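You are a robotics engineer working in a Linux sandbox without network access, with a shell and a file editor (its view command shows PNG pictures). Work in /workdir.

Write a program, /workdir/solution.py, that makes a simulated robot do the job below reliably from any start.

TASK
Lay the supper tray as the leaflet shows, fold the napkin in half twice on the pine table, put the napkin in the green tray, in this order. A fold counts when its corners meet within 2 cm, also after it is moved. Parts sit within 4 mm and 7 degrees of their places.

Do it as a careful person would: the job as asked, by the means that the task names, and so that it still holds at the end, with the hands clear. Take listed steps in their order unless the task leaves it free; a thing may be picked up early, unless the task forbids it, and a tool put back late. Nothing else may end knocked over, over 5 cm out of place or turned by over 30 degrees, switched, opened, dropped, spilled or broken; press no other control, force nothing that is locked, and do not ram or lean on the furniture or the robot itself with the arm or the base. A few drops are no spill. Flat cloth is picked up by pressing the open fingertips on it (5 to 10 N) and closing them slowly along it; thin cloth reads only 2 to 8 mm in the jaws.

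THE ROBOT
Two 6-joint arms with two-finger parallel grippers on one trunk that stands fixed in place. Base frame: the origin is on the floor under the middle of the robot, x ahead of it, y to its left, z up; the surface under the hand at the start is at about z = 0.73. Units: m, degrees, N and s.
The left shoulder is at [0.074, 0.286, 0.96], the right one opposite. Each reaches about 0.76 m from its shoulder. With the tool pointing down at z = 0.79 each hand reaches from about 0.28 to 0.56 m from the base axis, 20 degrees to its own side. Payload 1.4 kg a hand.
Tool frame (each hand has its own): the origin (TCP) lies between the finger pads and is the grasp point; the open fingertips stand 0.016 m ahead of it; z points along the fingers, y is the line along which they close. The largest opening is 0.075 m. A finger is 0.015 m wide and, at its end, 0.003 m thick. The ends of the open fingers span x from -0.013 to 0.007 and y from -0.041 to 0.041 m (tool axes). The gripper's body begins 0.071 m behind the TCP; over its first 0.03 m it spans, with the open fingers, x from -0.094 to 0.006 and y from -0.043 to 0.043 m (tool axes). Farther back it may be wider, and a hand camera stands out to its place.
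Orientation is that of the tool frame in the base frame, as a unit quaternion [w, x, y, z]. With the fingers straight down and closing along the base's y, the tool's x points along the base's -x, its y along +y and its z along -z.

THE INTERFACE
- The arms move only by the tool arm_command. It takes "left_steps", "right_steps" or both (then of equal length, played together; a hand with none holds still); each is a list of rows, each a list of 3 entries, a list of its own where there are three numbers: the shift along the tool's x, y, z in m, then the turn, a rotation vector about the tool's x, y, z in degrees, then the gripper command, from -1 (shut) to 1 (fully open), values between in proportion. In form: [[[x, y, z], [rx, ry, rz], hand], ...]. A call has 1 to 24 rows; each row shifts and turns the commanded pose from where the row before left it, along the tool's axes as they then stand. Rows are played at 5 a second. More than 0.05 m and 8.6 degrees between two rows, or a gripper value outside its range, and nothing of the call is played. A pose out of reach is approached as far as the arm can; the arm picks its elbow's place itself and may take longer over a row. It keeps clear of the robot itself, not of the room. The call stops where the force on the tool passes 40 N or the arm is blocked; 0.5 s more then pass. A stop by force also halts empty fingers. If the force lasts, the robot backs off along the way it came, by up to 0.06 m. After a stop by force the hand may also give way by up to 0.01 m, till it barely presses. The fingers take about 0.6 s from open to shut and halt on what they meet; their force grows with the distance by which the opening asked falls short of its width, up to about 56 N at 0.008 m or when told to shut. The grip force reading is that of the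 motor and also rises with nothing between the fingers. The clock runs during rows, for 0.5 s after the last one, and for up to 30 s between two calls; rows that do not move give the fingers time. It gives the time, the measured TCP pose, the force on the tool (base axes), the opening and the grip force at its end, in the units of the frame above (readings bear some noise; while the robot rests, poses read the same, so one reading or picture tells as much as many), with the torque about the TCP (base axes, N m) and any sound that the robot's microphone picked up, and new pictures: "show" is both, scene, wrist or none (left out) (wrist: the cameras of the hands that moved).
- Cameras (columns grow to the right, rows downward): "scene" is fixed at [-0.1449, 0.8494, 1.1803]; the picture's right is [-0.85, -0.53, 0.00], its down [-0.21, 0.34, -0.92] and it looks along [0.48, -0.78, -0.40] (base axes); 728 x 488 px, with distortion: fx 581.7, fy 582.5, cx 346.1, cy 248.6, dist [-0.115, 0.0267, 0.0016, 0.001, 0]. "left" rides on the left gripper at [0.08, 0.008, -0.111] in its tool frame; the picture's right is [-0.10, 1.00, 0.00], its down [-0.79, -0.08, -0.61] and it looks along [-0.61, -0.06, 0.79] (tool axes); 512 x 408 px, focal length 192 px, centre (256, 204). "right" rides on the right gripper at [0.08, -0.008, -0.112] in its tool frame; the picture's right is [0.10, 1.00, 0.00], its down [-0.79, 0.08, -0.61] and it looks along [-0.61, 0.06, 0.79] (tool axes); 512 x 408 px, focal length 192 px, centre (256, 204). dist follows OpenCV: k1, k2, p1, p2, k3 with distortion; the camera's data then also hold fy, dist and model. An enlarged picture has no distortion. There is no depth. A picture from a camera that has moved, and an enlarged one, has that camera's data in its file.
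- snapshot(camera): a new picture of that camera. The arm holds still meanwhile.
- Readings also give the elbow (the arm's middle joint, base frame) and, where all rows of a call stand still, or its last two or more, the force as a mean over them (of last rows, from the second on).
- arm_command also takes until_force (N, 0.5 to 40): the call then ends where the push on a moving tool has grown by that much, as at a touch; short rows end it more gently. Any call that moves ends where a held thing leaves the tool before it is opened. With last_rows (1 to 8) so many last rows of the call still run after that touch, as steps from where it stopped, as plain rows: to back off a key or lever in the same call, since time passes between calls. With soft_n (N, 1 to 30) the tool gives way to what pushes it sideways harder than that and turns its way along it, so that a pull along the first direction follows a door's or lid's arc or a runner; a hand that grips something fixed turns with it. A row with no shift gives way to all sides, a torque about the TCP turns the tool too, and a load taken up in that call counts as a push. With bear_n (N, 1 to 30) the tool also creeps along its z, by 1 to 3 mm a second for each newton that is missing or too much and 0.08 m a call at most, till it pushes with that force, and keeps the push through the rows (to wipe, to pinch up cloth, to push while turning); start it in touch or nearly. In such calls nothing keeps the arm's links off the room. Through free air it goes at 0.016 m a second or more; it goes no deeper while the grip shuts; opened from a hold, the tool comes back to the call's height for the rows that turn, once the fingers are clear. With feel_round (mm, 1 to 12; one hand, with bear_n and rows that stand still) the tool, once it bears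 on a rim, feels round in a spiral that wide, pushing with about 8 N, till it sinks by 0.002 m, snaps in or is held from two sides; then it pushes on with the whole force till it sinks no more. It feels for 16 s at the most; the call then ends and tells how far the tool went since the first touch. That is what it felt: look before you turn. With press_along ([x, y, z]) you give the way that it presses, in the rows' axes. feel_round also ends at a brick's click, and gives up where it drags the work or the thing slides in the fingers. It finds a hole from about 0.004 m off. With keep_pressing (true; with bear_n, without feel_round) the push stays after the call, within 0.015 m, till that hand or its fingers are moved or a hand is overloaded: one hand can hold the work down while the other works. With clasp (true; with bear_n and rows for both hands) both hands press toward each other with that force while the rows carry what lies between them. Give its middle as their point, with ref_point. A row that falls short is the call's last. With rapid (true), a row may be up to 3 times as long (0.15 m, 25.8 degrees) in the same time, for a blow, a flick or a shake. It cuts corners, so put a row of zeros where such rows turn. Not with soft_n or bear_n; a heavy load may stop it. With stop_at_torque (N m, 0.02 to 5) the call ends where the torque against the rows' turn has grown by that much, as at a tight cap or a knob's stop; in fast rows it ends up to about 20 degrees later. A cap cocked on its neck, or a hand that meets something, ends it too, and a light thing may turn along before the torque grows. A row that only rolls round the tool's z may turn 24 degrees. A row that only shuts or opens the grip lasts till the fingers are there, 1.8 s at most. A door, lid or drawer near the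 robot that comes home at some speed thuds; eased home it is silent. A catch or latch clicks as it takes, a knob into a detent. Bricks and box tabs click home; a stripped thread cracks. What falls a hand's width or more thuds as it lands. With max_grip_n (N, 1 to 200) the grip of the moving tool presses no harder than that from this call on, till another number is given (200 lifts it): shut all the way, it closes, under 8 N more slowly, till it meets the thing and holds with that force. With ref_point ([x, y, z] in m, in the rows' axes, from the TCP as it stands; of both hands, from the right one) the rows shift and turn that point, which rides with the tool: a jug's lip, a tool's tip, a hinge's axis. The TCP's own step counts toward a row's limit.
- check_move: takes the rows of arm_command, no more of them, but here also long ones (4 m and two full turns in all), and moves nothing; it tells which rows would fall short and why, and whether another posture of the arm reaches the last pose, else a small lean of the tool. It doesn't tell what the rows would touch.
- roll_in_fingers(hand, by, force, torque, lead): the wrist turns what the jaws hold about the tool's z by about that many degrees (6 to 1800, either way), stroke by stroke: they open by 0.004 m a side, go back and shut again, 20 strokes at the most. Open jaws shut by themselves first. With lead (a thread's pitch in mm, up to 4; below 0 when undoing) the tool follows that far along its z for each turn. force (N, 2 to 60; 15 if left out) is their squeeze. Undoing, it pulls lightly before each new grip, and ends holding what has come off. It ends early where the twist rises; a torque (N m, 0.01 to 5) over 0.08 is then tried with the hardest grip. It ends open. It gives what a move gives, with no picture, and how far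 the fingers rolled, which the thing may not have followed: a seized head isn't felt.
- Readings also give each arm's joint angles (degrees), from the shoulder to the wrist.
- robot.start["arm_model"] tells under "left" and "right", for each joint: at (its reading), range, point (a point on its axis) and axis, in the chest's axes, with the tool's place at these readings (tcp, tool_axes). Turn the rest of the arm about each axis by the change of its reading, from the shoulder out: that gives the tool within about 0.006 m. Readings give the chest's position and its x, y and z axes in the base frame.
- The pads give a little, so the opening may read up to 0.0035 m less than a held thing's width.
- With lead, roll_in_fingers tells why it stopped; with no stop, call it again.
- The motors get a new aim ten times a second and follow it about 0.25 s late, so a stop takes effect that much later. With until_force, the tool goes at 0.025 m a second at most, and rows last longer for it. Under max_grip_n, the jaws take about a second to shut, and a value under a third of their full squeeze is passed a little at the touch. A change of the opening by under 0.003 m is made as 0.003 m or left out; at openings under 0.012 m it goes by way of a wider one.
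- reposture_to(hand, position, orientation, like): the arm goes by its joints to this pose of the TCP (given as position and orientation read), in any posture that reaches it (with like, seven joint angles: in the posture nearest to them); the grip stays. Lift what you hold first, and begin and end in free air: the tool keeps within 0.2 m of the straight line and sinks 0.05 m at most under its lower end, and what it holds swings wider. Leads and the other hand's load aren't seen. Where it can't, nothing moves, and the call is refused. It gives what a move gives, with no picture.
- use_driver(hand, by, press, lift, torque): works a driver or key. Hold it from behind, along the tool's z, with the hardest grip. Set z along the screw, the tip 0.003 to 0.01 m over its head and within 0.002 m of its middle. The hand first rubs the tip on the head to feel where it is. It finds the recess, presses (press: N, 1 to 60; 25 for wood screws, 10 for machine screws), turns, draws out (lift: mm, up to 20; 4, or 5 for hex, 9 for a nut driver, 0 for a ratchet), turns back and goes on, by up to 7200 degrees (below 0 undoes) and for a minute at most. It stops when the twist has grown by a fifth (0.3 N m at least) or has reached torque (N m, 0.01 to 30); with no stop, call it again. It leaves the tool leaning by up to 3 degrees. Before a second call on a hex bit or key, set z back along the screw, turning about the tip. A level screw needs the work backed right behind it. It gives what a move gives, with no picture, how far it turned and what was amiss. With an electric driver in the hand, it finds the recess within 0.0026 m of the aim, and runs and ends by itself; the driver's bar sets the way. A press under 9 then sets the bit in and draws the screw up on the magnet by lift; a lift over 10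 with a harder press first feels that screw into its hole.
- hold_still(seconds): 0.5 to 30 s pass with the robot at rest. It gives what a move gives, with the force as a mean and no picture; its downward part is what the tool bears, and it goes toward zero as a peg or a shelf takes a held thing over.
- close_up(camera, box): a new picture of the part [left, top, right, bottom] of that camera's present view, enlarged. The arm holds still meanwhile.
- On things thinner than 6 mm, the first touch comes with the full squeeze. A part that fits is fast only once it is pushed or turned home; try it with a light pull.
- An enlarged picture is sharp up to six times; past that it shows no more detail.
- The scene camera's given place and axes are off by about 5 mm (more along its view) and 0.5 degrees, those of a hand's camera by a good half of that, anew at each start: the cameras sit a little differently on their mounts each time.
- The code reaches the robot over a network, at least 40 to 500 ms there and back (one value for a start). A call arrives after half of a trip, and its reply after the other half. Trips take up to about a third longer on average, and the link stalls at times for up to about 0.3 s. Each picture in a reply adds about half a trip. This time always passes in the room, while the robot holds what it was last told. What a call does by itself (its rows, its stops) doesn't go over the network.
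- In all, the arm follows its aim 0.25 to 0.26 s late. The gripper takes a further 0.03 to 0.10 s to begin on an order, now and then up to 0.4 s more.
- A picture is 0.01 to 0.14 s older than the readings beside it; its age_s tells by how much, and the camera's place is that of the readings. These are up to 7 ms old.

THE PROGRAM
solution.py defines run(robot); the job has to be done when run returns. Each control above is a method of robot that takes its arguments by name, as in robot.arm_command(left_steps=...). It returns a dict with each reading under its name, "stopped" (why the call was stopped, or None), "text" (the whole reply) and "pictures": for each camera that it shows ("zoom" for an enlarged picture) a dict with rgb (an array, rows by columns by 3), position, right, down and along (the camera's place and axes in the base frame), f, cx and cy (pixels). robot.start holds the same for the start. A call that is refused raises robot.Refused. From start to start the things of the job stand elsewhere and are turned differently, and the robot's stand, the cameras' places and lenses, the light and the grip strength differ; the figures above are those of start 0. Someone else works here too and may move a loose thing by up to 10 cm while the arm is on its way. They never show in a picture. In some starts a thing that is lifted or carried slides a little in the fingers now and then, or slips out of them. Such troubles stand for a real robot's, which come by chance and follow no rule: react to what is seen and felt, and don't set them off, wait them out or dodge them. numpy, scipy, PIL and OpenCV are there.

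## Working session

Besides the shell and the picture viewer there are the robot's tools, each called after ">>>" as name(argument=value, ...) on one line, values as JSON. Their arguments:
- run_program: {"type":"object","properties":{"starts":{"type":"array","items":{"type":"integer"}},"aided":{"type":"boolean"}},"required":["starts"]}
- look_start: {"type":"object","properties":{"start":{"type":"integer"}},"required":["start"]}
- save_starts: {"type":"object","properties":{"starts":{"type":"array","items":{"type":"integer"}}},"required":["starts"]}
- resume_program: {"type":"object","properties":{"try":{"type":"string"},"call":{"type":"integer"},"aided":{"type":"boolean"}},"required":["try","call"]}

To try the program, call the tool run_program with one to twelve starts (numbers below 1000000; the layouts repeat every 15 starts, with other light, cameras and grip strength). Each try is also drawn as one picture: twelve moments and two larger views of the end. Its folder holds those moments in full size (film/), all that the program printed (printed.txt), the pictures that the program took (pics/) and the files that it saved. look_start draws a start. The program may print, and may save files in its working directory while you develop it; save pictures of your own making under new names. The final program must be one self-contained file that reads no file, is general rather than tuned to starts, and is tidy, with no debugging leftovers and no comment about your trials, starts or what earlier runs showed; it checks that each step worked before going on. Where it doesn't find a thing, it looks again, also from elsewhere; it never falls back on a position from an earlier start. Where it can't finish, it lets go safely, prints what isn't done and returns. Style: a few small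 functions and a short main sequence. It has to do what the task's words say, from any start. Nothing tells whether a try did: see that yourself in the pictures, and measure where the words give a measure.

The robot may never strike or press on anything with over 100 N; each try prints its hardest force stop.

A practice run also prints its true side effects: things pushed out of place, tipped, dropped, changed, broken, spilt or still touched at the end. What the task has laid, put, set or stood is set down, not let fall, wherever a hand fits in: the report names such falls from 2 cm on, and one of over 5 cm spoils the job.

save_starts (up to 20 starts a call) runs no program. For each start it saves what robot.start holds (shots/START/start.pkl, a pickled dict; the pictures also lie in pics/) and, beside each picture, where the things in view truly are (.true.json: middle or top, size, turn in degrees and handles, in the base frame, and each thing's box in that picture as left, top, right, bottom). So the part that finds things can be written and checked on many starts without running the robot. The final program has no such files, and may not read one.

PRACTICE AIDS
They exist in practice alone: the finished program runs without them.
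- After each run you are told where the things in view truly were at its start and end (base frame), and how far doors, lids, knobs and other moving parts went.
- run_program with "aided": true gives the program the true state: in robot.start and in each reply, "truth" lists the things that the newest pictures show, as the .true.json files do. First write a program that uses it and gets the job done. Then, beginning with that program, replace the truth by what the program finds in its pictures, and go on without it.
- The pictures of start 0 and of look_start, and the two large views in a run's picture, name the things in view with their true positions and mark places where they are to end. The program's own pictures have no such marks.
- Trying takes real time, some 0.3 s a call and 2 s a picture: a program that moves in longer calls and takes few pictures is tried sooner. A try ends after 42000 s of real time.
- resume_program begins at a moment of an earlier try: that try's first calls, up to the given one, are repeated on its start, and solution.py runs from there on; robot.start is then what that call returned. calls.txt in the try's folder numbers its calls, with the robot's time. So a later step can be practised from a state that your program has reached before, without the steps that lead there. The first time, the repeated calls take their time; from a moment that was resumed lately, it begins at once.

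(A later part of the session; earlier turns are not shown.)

```bash
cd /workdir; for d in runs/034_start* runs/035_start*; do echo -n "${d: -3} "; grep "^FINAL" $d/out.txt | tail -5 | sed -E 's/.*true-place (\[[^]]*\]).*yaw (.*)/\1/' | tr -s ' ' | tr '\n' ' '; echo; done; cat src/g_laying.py
```

```text
150 [ 0.5 1. -0.2] [ 1. -1. -0.2] [-1. -0. 0.3] [-1.5 -1. 0. ] [-3. -1. 0.] 
151 [ 0.5 -0. -0.2] [ 1. -0. -0.2] [ 1. -0. 0.3] [1.5 0. 0. ] [-1. -1. 0.] 
152 [-0.5 0. -0.2] [ 2. -1. -0.2] [ 1. -1. 0.3] [-1.5 -1. 0. ] [-2. -3. 0.] 
153 [-0.5 -1. -0.2] [ 0. -0. -0.2] [-2. 1. 0.3] [-0.5 2. 0. ] [-3. 2. 0.] 
154 [-0.5 -1. -0.2] [-0. 0. -0.2] [-1. 0. 0.3] [0.5 1. 0. ] [-2. 0. 0.] 
156 [ 0.5 1. -0.2] [-0. -1. -0.2] [-1. 2. 0.3] [0.5 0. 0. ] [-0. 0. 0.] 
158 [ 1.5 -0. -0.2] [ 0. 1. -0.2] [-1. -2. 0.3] [-0.5 -1. 0. ] [-1. -1. 0.] 
160 [ 0.5 0. -0.2] [ 2. -0. -0.2] [ 1. -1. 0.3] [-0.5 -1. 0. ] [-1. 0. 0.] 
161 [ 0.5 2. -0.2] [ 0. 1. -0.2] [-1. -0. 0.3] [-0.5 -1. 0. ] [-2. 1. 0.] 
162 [ 0.5 1. -0.2] [ 1. 1. -0.2] [-1. 2. 0.3] [-1.5 -2. 0. ] [-2. -2. 0.] 
163 [-0.5 1. -0.2] [-2. 1. -0.2] [-2. -0. 0.3] [-1.5 0. 0. ] [-3. -1. 0.] 
164 [ 0.5 1. -0.2] [-1. -2. -0.2] [-1. -2. 0.3] [ 0.5 -2. -1. ] [-3. -2. 0.] 
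165 [-0.5 -0. -0.2] [-2. 1. -0.2] [-2. -0. 0.3] [0.5 0. 0. ] [-1. -1. 0.] 
167 [-0.5 1. -0.2] [-0. 2. -0.2] [-2. 0. 0.3] [-3.5 0. 0. ] [ 3. -1. 0.] 
168 [ 0.5 1. -0.2] [ 0. 1. -0.2] [-2. 1. 0.3] [0.5 1. 0. ] [-1. 1. 0.] 
169 [-1.5 -1. -0.2] [-0. 0. -0.2] [-2. 0. 0.3] [-2.5 3. 0. ] [-3. 2. 0.] 
170 [ 1.5 -0. -0.2] [-0. -0. -0.2] [-1. -0. 0.3] [0.5 2. 0. ] [1. 3. 0.] 
171 [ 0.5 0. -0.2] [-0. 2. -0.2] [-1. 1. 0.3] [-0.5 0. 0. ] [-1. 0. 0.] 
172 [ 0.5 -0. -0.2] [-2. 1. -0.2] [-0. 1. 0.3] [-2.5 0. 0. ] [-1. -2. 0.] 
174 [-0.5 -1. -0.2] [-1. -0. -0.2] [ 1. -0. 0.3] [-2.5 -1. 0. ] [ 3. -1. 0.] 
175 [ 0.5 -1. -0.2] [ 1. 1. -0.2] [-2. 0. 0.3] [-1.5 2. 0. ] [-2. 0. 0.] 
176 [-0.5 1. -0.2] [ 1. 1. -0.2] [-1. -0. 0.3] [-0.5 1. 0. ] [-2. 0. 0.] 
177 [ 0.5 1. -0.2] [ 0. -1. -0.2] [1. 0. 0.3] [0.5 0. 0. ] [-1. -2. 0.] 
178 [ 0.5 -0. -0.2] [ 1. -0. -0.2] [1. 1. 0.3] [1.5 1. 0. ] [0. 1. 0.] 
# ---------------------------------------------------------------- laying the tray

def holds(name):
    """Ways to hold a thing, as the tilt and the tool's pose in the thing's frame."""
    if name in STICKS:
        return [(tilt, tips_at(np.array([0, -0.017, -0.002]), pointing(90, tilt))) for tilt in (0, -10, 10)]
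    vessel, tilts = VESSELS[name], (0, 10, 20, 30, 35, 40, 45, 50)
    if 2 * vessel.radius < WIDE:
        return [(tilt, pose((-0.002, 0, 0.7 * vessel.height + 0.006), pointing(0, tilt))) for tilt in tilts]
    return [(tilt, tips_at(np.array([0.0002 * tilt - 0.005, side * (vessel.radius - 0.005), vessel.height - 0.015]),
                           pointing(0, tilt, -11 * side))) for side in (1, -1) for tilt in tilts]


def plan_grip(arm, name, opening):
    """The tool's poses, in the thing's frame, to take it where it is and to put it on its place."""
    estimate, plans = arm.estimate, []
    # A vessel may be turned about its upright; a chopstick rolls about its length to suit the jaws.
    angles = np.arange(-135, 136, 15) if name in VESSELS else np.arange(0, 41, 5)
    spins = [pose(rotation=turn(np.radians(angle) * np.eye(3)[2 if name in VESSELS else 1])) for angle in angles]
    ends = level(estimate.where(name)), place_of(estimate, name)
    hands = hand_points(opening), hand_points(OPENINGS[name][2])

    def cost(tool, hand):
        gap = clearance(estimate, apply(tool, hand), name)
        room = min(arm.room(tool), arm.room(shifted(tool, HOVER * UP))) if gap > 0.003 else -1
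        return 0.01 / min(gap, 0.02) + 8 / min(room, 35) if room > 2 else np.inf

    @functools.cache
    def free(end, spin, hold):
        tool = ends[end] @ spins[spin] @ holds(name)[hold][1]
        return allowed(arm, [shifted(tool, (-0.003, 0, HOVER)), tool], opening)

    turning = np.abs(np.subtract.outer(angles, angles)) / 300 if name in VESSELS else np.add.outer(angles, angles) / 30
    for k, (tilt, hold) in enumerate(holds(name)):
        costs = np.add.outer(*([cost(end @ spin @ hold, hand) for spin in spins] for end, hand in zip(ends, hands)))
        plans += [(costs[i, j] + turning[i, j] + abs(tilt) / 50, i, j, k)
                  for i, j in np.argwhere(np.isfinite(costs)) if abs(angles[i] - angles[j]) < 170]
    for _, i, j, k in sorted(plans):
        if free(0, i, k) and free(1, j, k):
            TRACE("plan", name, round(_, 2), "tilt", holds(name)[k][0], "spins", angles[i], angles[j])  # DEV
            return spins[i] @ holds(name)[k][1], spins[j] @ holds(name)[k][1]
    raise Failed(f"the {name} can't be reached")


def pick_up(arm, name, hold, opening):
    """Close in on a thing, looking once more just before the fingers reach it, and take it; the hold it got."""
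    estimate = arm.estimate

    def above(height):
        return shifted(level(estimate.where(name)) @ hold, height * UP)

    travel(arm, above(HOVER), opening)
    look(arm)
    for heights in ([0.03], [0.012, 0.0]):
        if not measure(arm, name, level(estimate.where(name))):
            raise Failed(f"the {name} is no longer there")
        for height in heights:
            steer({arm: above(height)})
    TRACE("picture", arm, name)  # DEV
    if np.linalg.norm(difference(arm.tool(), above(0))[:3]) > 0.006:
        raise Failed(f"the fingers did not get round the {name}")
    grip([arm], 0.0, 4, max_grip_n=30)
    if not holding(arm):
        raise Failed(f"the fingers missed the {name}")
    # The shutting jaws bring the thing to their middle.
    aside = np.linalg.inv(arm.tool())[1] @ above(0)[:, 3]
    return np.linalg.inv(estimate.where(name)) @ arm.tool() @ pose((0, aside, 0))


def set_down(arm, name, hold):
    """Carry a thing to its place, see how it lies in the fingers, and lower it till it all but touches."""
    estimate = arm.estimate
    points = np.r_[hand_points(arm.opening), apply(np.linalg.inv(hold), BODIES[name])]
    path = plan_way(arm, arm.tool(), place_of(estimate, name) @ hold, points, (0.026, 0.045, 0.08), name)
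    move({arm: path[:1]}, step=0.008)
    move({arm: path[1:]}, step=0.02)
    for heights in ([0.02, 0.015], [0.011, 0.007, 0.003, 0]):
        view = look(arm)
        if not holding(arm):
            raise Failed(f"the {name} slipped out of the fingers")
        if "tray" not in view.trays and find_tray(view, "tray", False):
            return set_down(arm, name, hold)
        if measure(arm, name, arm.tool() @ np.linalg.inv(hold)):
            hold = np.linalg.inv(estimate.where(name)) @ arm.tool()
        TRACE("error", arm, name)  # DEV
        for height in heights:
            steer({arm: shifted(place_of(estimate, name) @ hold, height * UP)})
    TRACE("picture", arm, name)  # DEV
    grip([arm], max(OPENINGS[name][2], arm.opening + 0.0033), 2)
    steer({arm: shifted(arm.tool(), HOVER * UP)})


def let_go(arm):
    """Lower what the hand holds till it touches down, open the fingers and raise the hand."""
    if holding(arm):
        for _ in range(3):
            grip([arm], 0.0, 20, bear_n=3)
        grip([arm], min(WIDE, arm.opening + 0.012), 2)
    if arm.tool()[2, 3] < CLEAR:
        play({arm: [(shifted(arm.aim, height * UP), arm.asked) for height in np.linspace(0.01, 0.06, 6)]})


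def in_place(estimate, name, within):
    off = np.linalg.inv(place_of(estimate, name)) @ estimate.where(name)
    TRACE("off", name, np.round(off[:3, 3] * 1e3, 1), round(lean_of(off), 1))  # DEV
    if name in VESSELS:    # a vessel that stands level near its ring stands in it
        return np.linalg.norm(off[:3, 3]) < 0.005 and lean_of(off) < 3.5
    return np.linalg.norm(off[:2, 3]) < within and abs(yaw_of(off[:3, 0])) < 4


def lay(arm, name, seen=False):
    """Put a thing on its place, trying again till it is seen to sit there."""
    estimate = arm.estimate
    for tries in range(7):
        if not seen:
            search(arm, [name])
        if in_place(estimate, name, min(0.003 + 0.0003 * tries, 0.004)):
            return
        beside = name in STICKS and np.linalg.norm(difference(estimate.where(name), place_of(estimate, name))[:3]) < 0.04
        opening = OPENINGS[name][2 if beside else 0]
        try:
            grip([arm], opening, 2)    # how near the hand may come to the robot's body depends on it
            take, put = plan_grip(arm, name, opening)
            set_down(arm, name, put @ np.linalg.inv(take) @ pick_up(arm, name, take, opening))
            look(arm)
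            seen = measure(arm, name, place_of(estimate, name))
        except Failed as trouble:
            print(f"Trying the {name} again: {trouble}")
            let_go(arm)
            seen = False
    raise Failed(f"the {name} is not in its place")


def square_sticks(arm):
    """Close the jaws loosely round both chopsticks, as laying the second one pushes the first aside."""
    middle = np.mean([place_of(arm.estimate, name) for name in STICKS], axis=0)
    grip([arm], 0.034, 2)
    for roll in range(0, 26, 5):
        target = middle @ tips_at(np.array([0, -0.005, -0.004 - 0.00015 * roll]), pointing(90, 0, roll))
        if allowed(arm, [shifted(target, (-0.003, 0, HOVER)), target], arm.asked):
            travel(arm, shifted(target, 0.03 * UP), arm.asked)
            look(arm)
            for height in (0.012, 0.005, 0):
                steer({arm: shifted(target, height * UP)})
            grip([arm], 0.0175, 5)
            TRACE("tips", arm)  # DEV
            grip([arm], 0.03, 2)
            return steer({arm: shifted(target, HOVER * UP)})


def misplaced(arm):
    """Look over the tray for the things that are not in their places."""
    estimate = arm.estimate
    travel(arm, estimate.where("tray") @ lookout(0.012, -0.007, 0.18, 25, 0), WIDE)
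    look(arm)
    return [name for name in PLACES if not (measure(arm, name, place_of(estimate, name)) and in_place(estimate, name, 0.0033))]
```

```bash
cd /workdir; for s in 167 174 169; do echo == $s; n=$(grep -n "^FINAL" runs/035_start$s/out.txt | head -1 | cut -d: -f1); head -$((n+5)) runs/035_start$s/out.txt | tail -52 | grep -v "fit r\|fit l" | cut -c1-170; done
```

```text
== 167
#261 t=309.6   r3 [ 0.274 -0.325  0.776] F[-0.7, -0.8, 1.5] o=9.4 g=0
   steer [-0.7  1.2  0. ]
#262 t=310.8   r2 [ 0.274 -0.326  0.764] F[-0.1, 0.1, 0.2] o=9.4 g=0
   steer [-0.7  0.4 -0. ]
#263 snapshot {'camera': 'right'}
   ERR first chopstick est-true [ 0.7  1.4 -1.1] true-place [ 0.5 22.   0. ] tilt 0.1 0 yaw 0.3 90.0
#264 t=314.1 {'max_grip_n': 30}  r4 [ 0.274 -0.327  0.763] F[2.1, 0.5, 0.4] o=5.4 g=30
   way 0.026 0.5 0.0 0.012
#266 t=315.9   r4 [ 0.273 -0.328  0.787] F[0.1, 0.3, -0.1] o=5.4 g=30
#267 t=317.0   r2 [ 0.274 -0.351  0.789] F[0.9, 0.2, -1.4] o=5.4 g=30
#268 snapshot {'camera': 'right'}
#269 close_up {'camera': 'right', 'box': [225, 0, 319, 287]}
   ERR first chopstick est-true [0.6 0.9 0.5] true-place [ 0.5 -2.  26. ] tilt 1.1 0 yaw 0.4 91.0
#270 t=318.9   r2 [ 0.272 -0.35   0.784] F[0.9, 0.9, -0.1] o=5.4 g=30
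   steer [-1.6 -1.1  1.2]
#271 t=319.9   r1 [ 0.275 -0.349  0.779] F[-0.5, 0.4, 0.7] o=5.4 g=30
   steer [ 1.4 -0.   1.1]
#272 snapshot {'camera': 'right'}
#273 close_up {'camera': 'right', 'box': [224, 0, 320, 287]}
   ERR first chopstick est-true [0.4 1.1 1.2] true-place [ 1.5 -1.  16. ] tilt 0.9 1 yaw -0.3 90.0
#274 t=321.6   r1 [ 0.272 -0.35   0.772] F[-1.4, 0.2, 1.5] o=5.4 g=30
   steer [-1.8 -0.  -0.3]
#275 t=322.6   r1 [ 0.272 -0.35   0.768] F[-1.1, 0.5, -0.2] o=5.4 g=30
   steer [-1.6 -0.5 -0.1]
#276 t=323.5   r1 [ 0.275 -0.349  0.764] F[-0.2, -0.5, 0.1] o=5.4 g=30
   steer [ 1.4  0.7 -0.4]
#277 t=324.5   r1 [ 0.276 -0.349  0.763] F[-1.8, -0.2, 3.7] o=5.4 g=30
   steer [1.8 0.3 1.6]
#278 snapshot {'camera': 'right'}
   ERR first chopstick est-true [ 0.4  0.1 17.2] true-place [1.5 0.  0. ] tilt 0.9 1 yaw -0.3 90.0
#279 t=326.1   r2 [ 0.272 -0.349  0.761] F[-0.9, 0.5, -0.6] o=10.1 g=0
#280 t=328.4   r8 [ 0.273 -0.35   0.809] F[1.7, 1.7, -1.4] o=10.1 g=0
   steer [ 1.7 -1.1 -1.7]
#281 snapshot {'camera': 'right'}
#282 close_up {'camera': 'right', 'box': [229, 0, 301, 253]}
   off first chopstick [-2.8  0.3 -0.4] 0.8
FINAL   ERR rice bowl est-true [ 0.6 -1.1  1.2] true-place [-0.5  1.  -0.2] tilt 0.6 0 yaw -0.0 101.0
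FINAL   ERR relish dish est-true [-0.5 -0.5  1.9] true-place [-0.   2.  -0.2] tilt 0.3 0 yaw -0.0 89.0
FINAL   ERR tea cup est-true [-0.1  0.   0.5] true-place [-2.   0.   0.3] tilt 0.8 0 yaw -0.0 97.0
FINAL   ERR first chopstick est-true [ 0.7  0.3 -0.4] true-place [-3.5  0.   0. ] tilt 0.8 0 yaw 0.6 91.0
FINAL   ERR second chopstick est-true [-3.5  1.2 -1.3] true-place [ 3. -1.  0.] tilt 1.0 0 yaw -0.1 90.0

== 174
#239 t=260.4   r3 [ 0.317 -0.301  0.777] F[0.2, -0.2, 1.2] o=9.2 g=0
   steer [2.  1.  1.2]
#240 t=261.4   r2 [ 0.315 -0.303  0.763] F[-0.6, -0.4, 1.7] o=9.2 g=0
   steer [-0.4 -0.4 -0.8]
#241 snapshot {'camera': 'right'}
   ERR first chopstick est-true [ 1.7 -0.4 -1.2] true-place [-4.5  0.   0. ] tilt 0.1 0 yaw 0.0 90.0
#242 t=263.6 {'max_grip_n': 30}  r4 [ 0.315 -0.302  0.763] F[-1.0, -0.2, 0.1] o=5.6 g=32
   way 0.026 0.5 0.0 0.012
#244 t=265.1   r4 [ 0.314 -0.301  0.786] F[0.7, 0.4, -1.0] o=5.6 g=32
#245 t=266.2   r2 [ 0.319 -0.3    0.79 ] F[1.1, -0.1, -0.7] o=5.6 g=32
#246 snapshot {'camera': 'right'}
#247 close_up {'camera': 'right', 'box': [225, 0, 321, 290]}
   ERR first chopstick est-true [0.8 0.4 0.3] true-place [-0.5  1.  26. ] tilt 0.9 0 yaw 0.3 90.0
#248 t=267.4   r1 [ 0.319 -0.301  0.785] F[-2.0, -0.1, 0.8] o=5.6 g=32
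   steer [1.6 1.3 2.6]
#249 t=268.4   r2 [ 0.318 -0.303  0.778] F[-0.4, -0.2, -0.2] o=5.6 g=31
   steer [ 0.4 -0.6  0.2]
#250 snapshot {'camera': 'right'}
#251 close_up {'camera': 'right', 'box': [224, 0, 321, 290]}
   ERR first chopstick est-true [ 0.5 -1.   0.7] true-place [-1.5  1.  15. ] tilt 0.3 1 yaw 0.1 90.0
#252 t=269.8   r1 [ 0.318 -0.303  0.773] F[-0.2, 0.0, 0.1] o=5.6 g=32
   steer [ 0.2 -0.5  0.2]
#253 t=270.7   r1 [ 0.318 -0.302  0.769] F[0.3, 0.5, 0.2] o=5.6 g=32
   steer [0.4 0.5 0.7]
#254 t=271.5   r1 [ 0.318 -0.303  0.765] F[1.3, 0.3, 0.2] o=5.6 g=32
   steer [ 0.5 -0.9  0.6]
#255 t=272.3   r1 [ 0.318 -0.303  0.763] F[-0.5, 0.1, 0.1] o=5.6 g=32
   steer [ 0.5 -0.8  1.5]
#256 snapshot {'camera': 'right'}
   ERR first chopstick est-true [-0.5  1.  15.7] true-place [-0.5 -1.   0. ] tilt 0.3 1 yaw 0.1 90.0
#257 t=273.7   r2 [ 0.317 -0.303  0.761] F[-0.5, -0.1, 0.5] o=10.0 g=0
#258 t=275.9   r8 [ 0.316 -0.304  0.807] F[-0.5, -0.3, -1.3] o=10.0 g=0
   steer [-1.9 -0.4 -4.6]
#259 snapshot {'camera': 'right'}
#260 close_up {'camera': 'right', 'box': [228, 0, 297, 259]}
   off first chopstick [-1.8 -0.8  0.1] 0.1
FINAL   ERR rice bowl est-true [-0.4 -1.3  1.3] true-place [-0.5 -1.  -0.2] tilt 0.6 0 yaw 0.0 131.0
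FINAL   ERR relish dish est-true [-0.7 -0.1  2.1] true-place [-1.  -0.  -0.2] tilt 0.4 0 yaw 0.0 -172.0
FINAL   ERR tea cup est-true [-1.1  0.1  0.8] true-place [ 1.  -0.   0.3] tilt 1.5 0 yaw 0.0 -164.0
FINAL   ERR first chopstick est-true [0.7 0.2 0.1] true-place [-2.5 -1.   0. ] tilt 0.1 0 yaw -0.4 89.0
FINAL   ERR second chopstick est-true [-6.3  0.5 -1.2] true-place [ 3. -1.  0.] tilt 1.0 0 yaw -0.4 90.0

== 169
#220 t=253.2   r8 [ 0.333 -0.35   0.809] F[-0.3, -0.4, -0.2] o=10.0 g=0
   steer [-2.1  0.7 -3.6]
#221 snapshot {'camera': 'right'}
#222 close_up {'camera': 'right', 'box': [232, 0, 301, 255]}
   off second chopstick [0.1 0.4 0.1] 0.1
#223 t=254.8   r2 [ 0.332 -0.351  0.81 ] F[-0.1, 0.2, 0.1] o=33.8 g=0
   way 0 0.5 0.0 0.012
#226 t=256.6   r5 [ 0.328 -0.338  0.798] F[-0.8, 0.5, 1.6] o=33.8 g=0
#227 snapshot {'camera': 'right'}
#228 t=258.0   r3 [ 0.326 -0.337  0.777] F[0.2, -0.5, 0.7] o=33.8 g=0
   steer [-0.8 -0.6 -0.3]
#229 t=258.8   r1 [ 0.326 -0.337  0.77 ] F[-0.5, 0.8, 0.4] o=33.8 g=0
   steer [-1.  -0.3 -0.5]
#230 t=259.6   r1 [ 0.326 -0.336  0.766] F[-0.9, 0.1, -0.2] o=33.8 g=0
   steer [-0.4 -0.   0.9]
#231 t=261.3   r5 [ 0.326 -0.336  0.765] F[-0.5, -0.6, 0.4] o=17.8 g=0
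#232 close_up {'camera': 'right', 'box': [126, 70, 386, 278]}
#233 t=262.6   r2 [ 0.326 -0.336  0.765] F[-0.4, 0.8, -0.4] o=29.8 g=0
#234 t=264.8   r8 [ 0.327 -0.336  0.812] F[0.6, -0.5, -0.4] o=29.8 g=0
   steer [ 0.8  0.9 -3.5]
   way 0 0.5 0.0 0.012
#236 t=267.7   r11 [ 0.396 -0.34   0.91 ] F[-2.8, 0.3, -0.4] o=75.0 g=0
#237 snapshot {'camera': 'right'}
#238 close_up {'camera': 'right', 'box': [258, 122, 352, 209]}
   off rice bowl [-0.4 -2.2  1.5] 0.5
#239 close_up {'camera': 'right', 'box': [210, 97, 275, 164]}
   off relish dish [ 1. -1.  2.] 0.6
#240 close_up {'camera': 'right', 'box': [139, 61, 224, 145]}
   off tea cup [-1.1 -0.8  1. ] 0.6
#241 close_up {'camera': 'right', 'box': [191, 0, 370, 135]}
   off first chopstick [-0.7  2.3 -1. ] 1.0
#242 close_up {'camera': 'right', 'box': [187, 0, 363, 142]}
   off second chopstick [-1.1  1.2 -1. ] 0.9
FINAL   ERR rice bowl est-true [ 1.2 -1.4  2. ] true-place [-1.5 -1.  -0.2] tilt 0.5 0 yaw -0.0 -168.0
FINAL   ERR relish dish est-true [ 1.  -1.1  2.5] true-place [-0.   0.  -0.2] tilt 0.5 0 yaw -0.0 109.0
FINAL   ERR tea cup est-true [ 1.2 -1.   1.1] true-place [-2.   0.   0.3] tilt 0.7 0 yaw -0.0 115.0
FINAL   ERR first chopstick est-true [ 1.8 -0.7 -0.9] true-place [-2.5  3.   0. ] tilt 0.9 0 yaw 0.2 90.0
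FINAL   ERR second chopstick est-true [ 1.9 -0.8 -1. ] true-place [-3.  2.  0.] tilt 0.9 0 yaw -0.0 90.0
```

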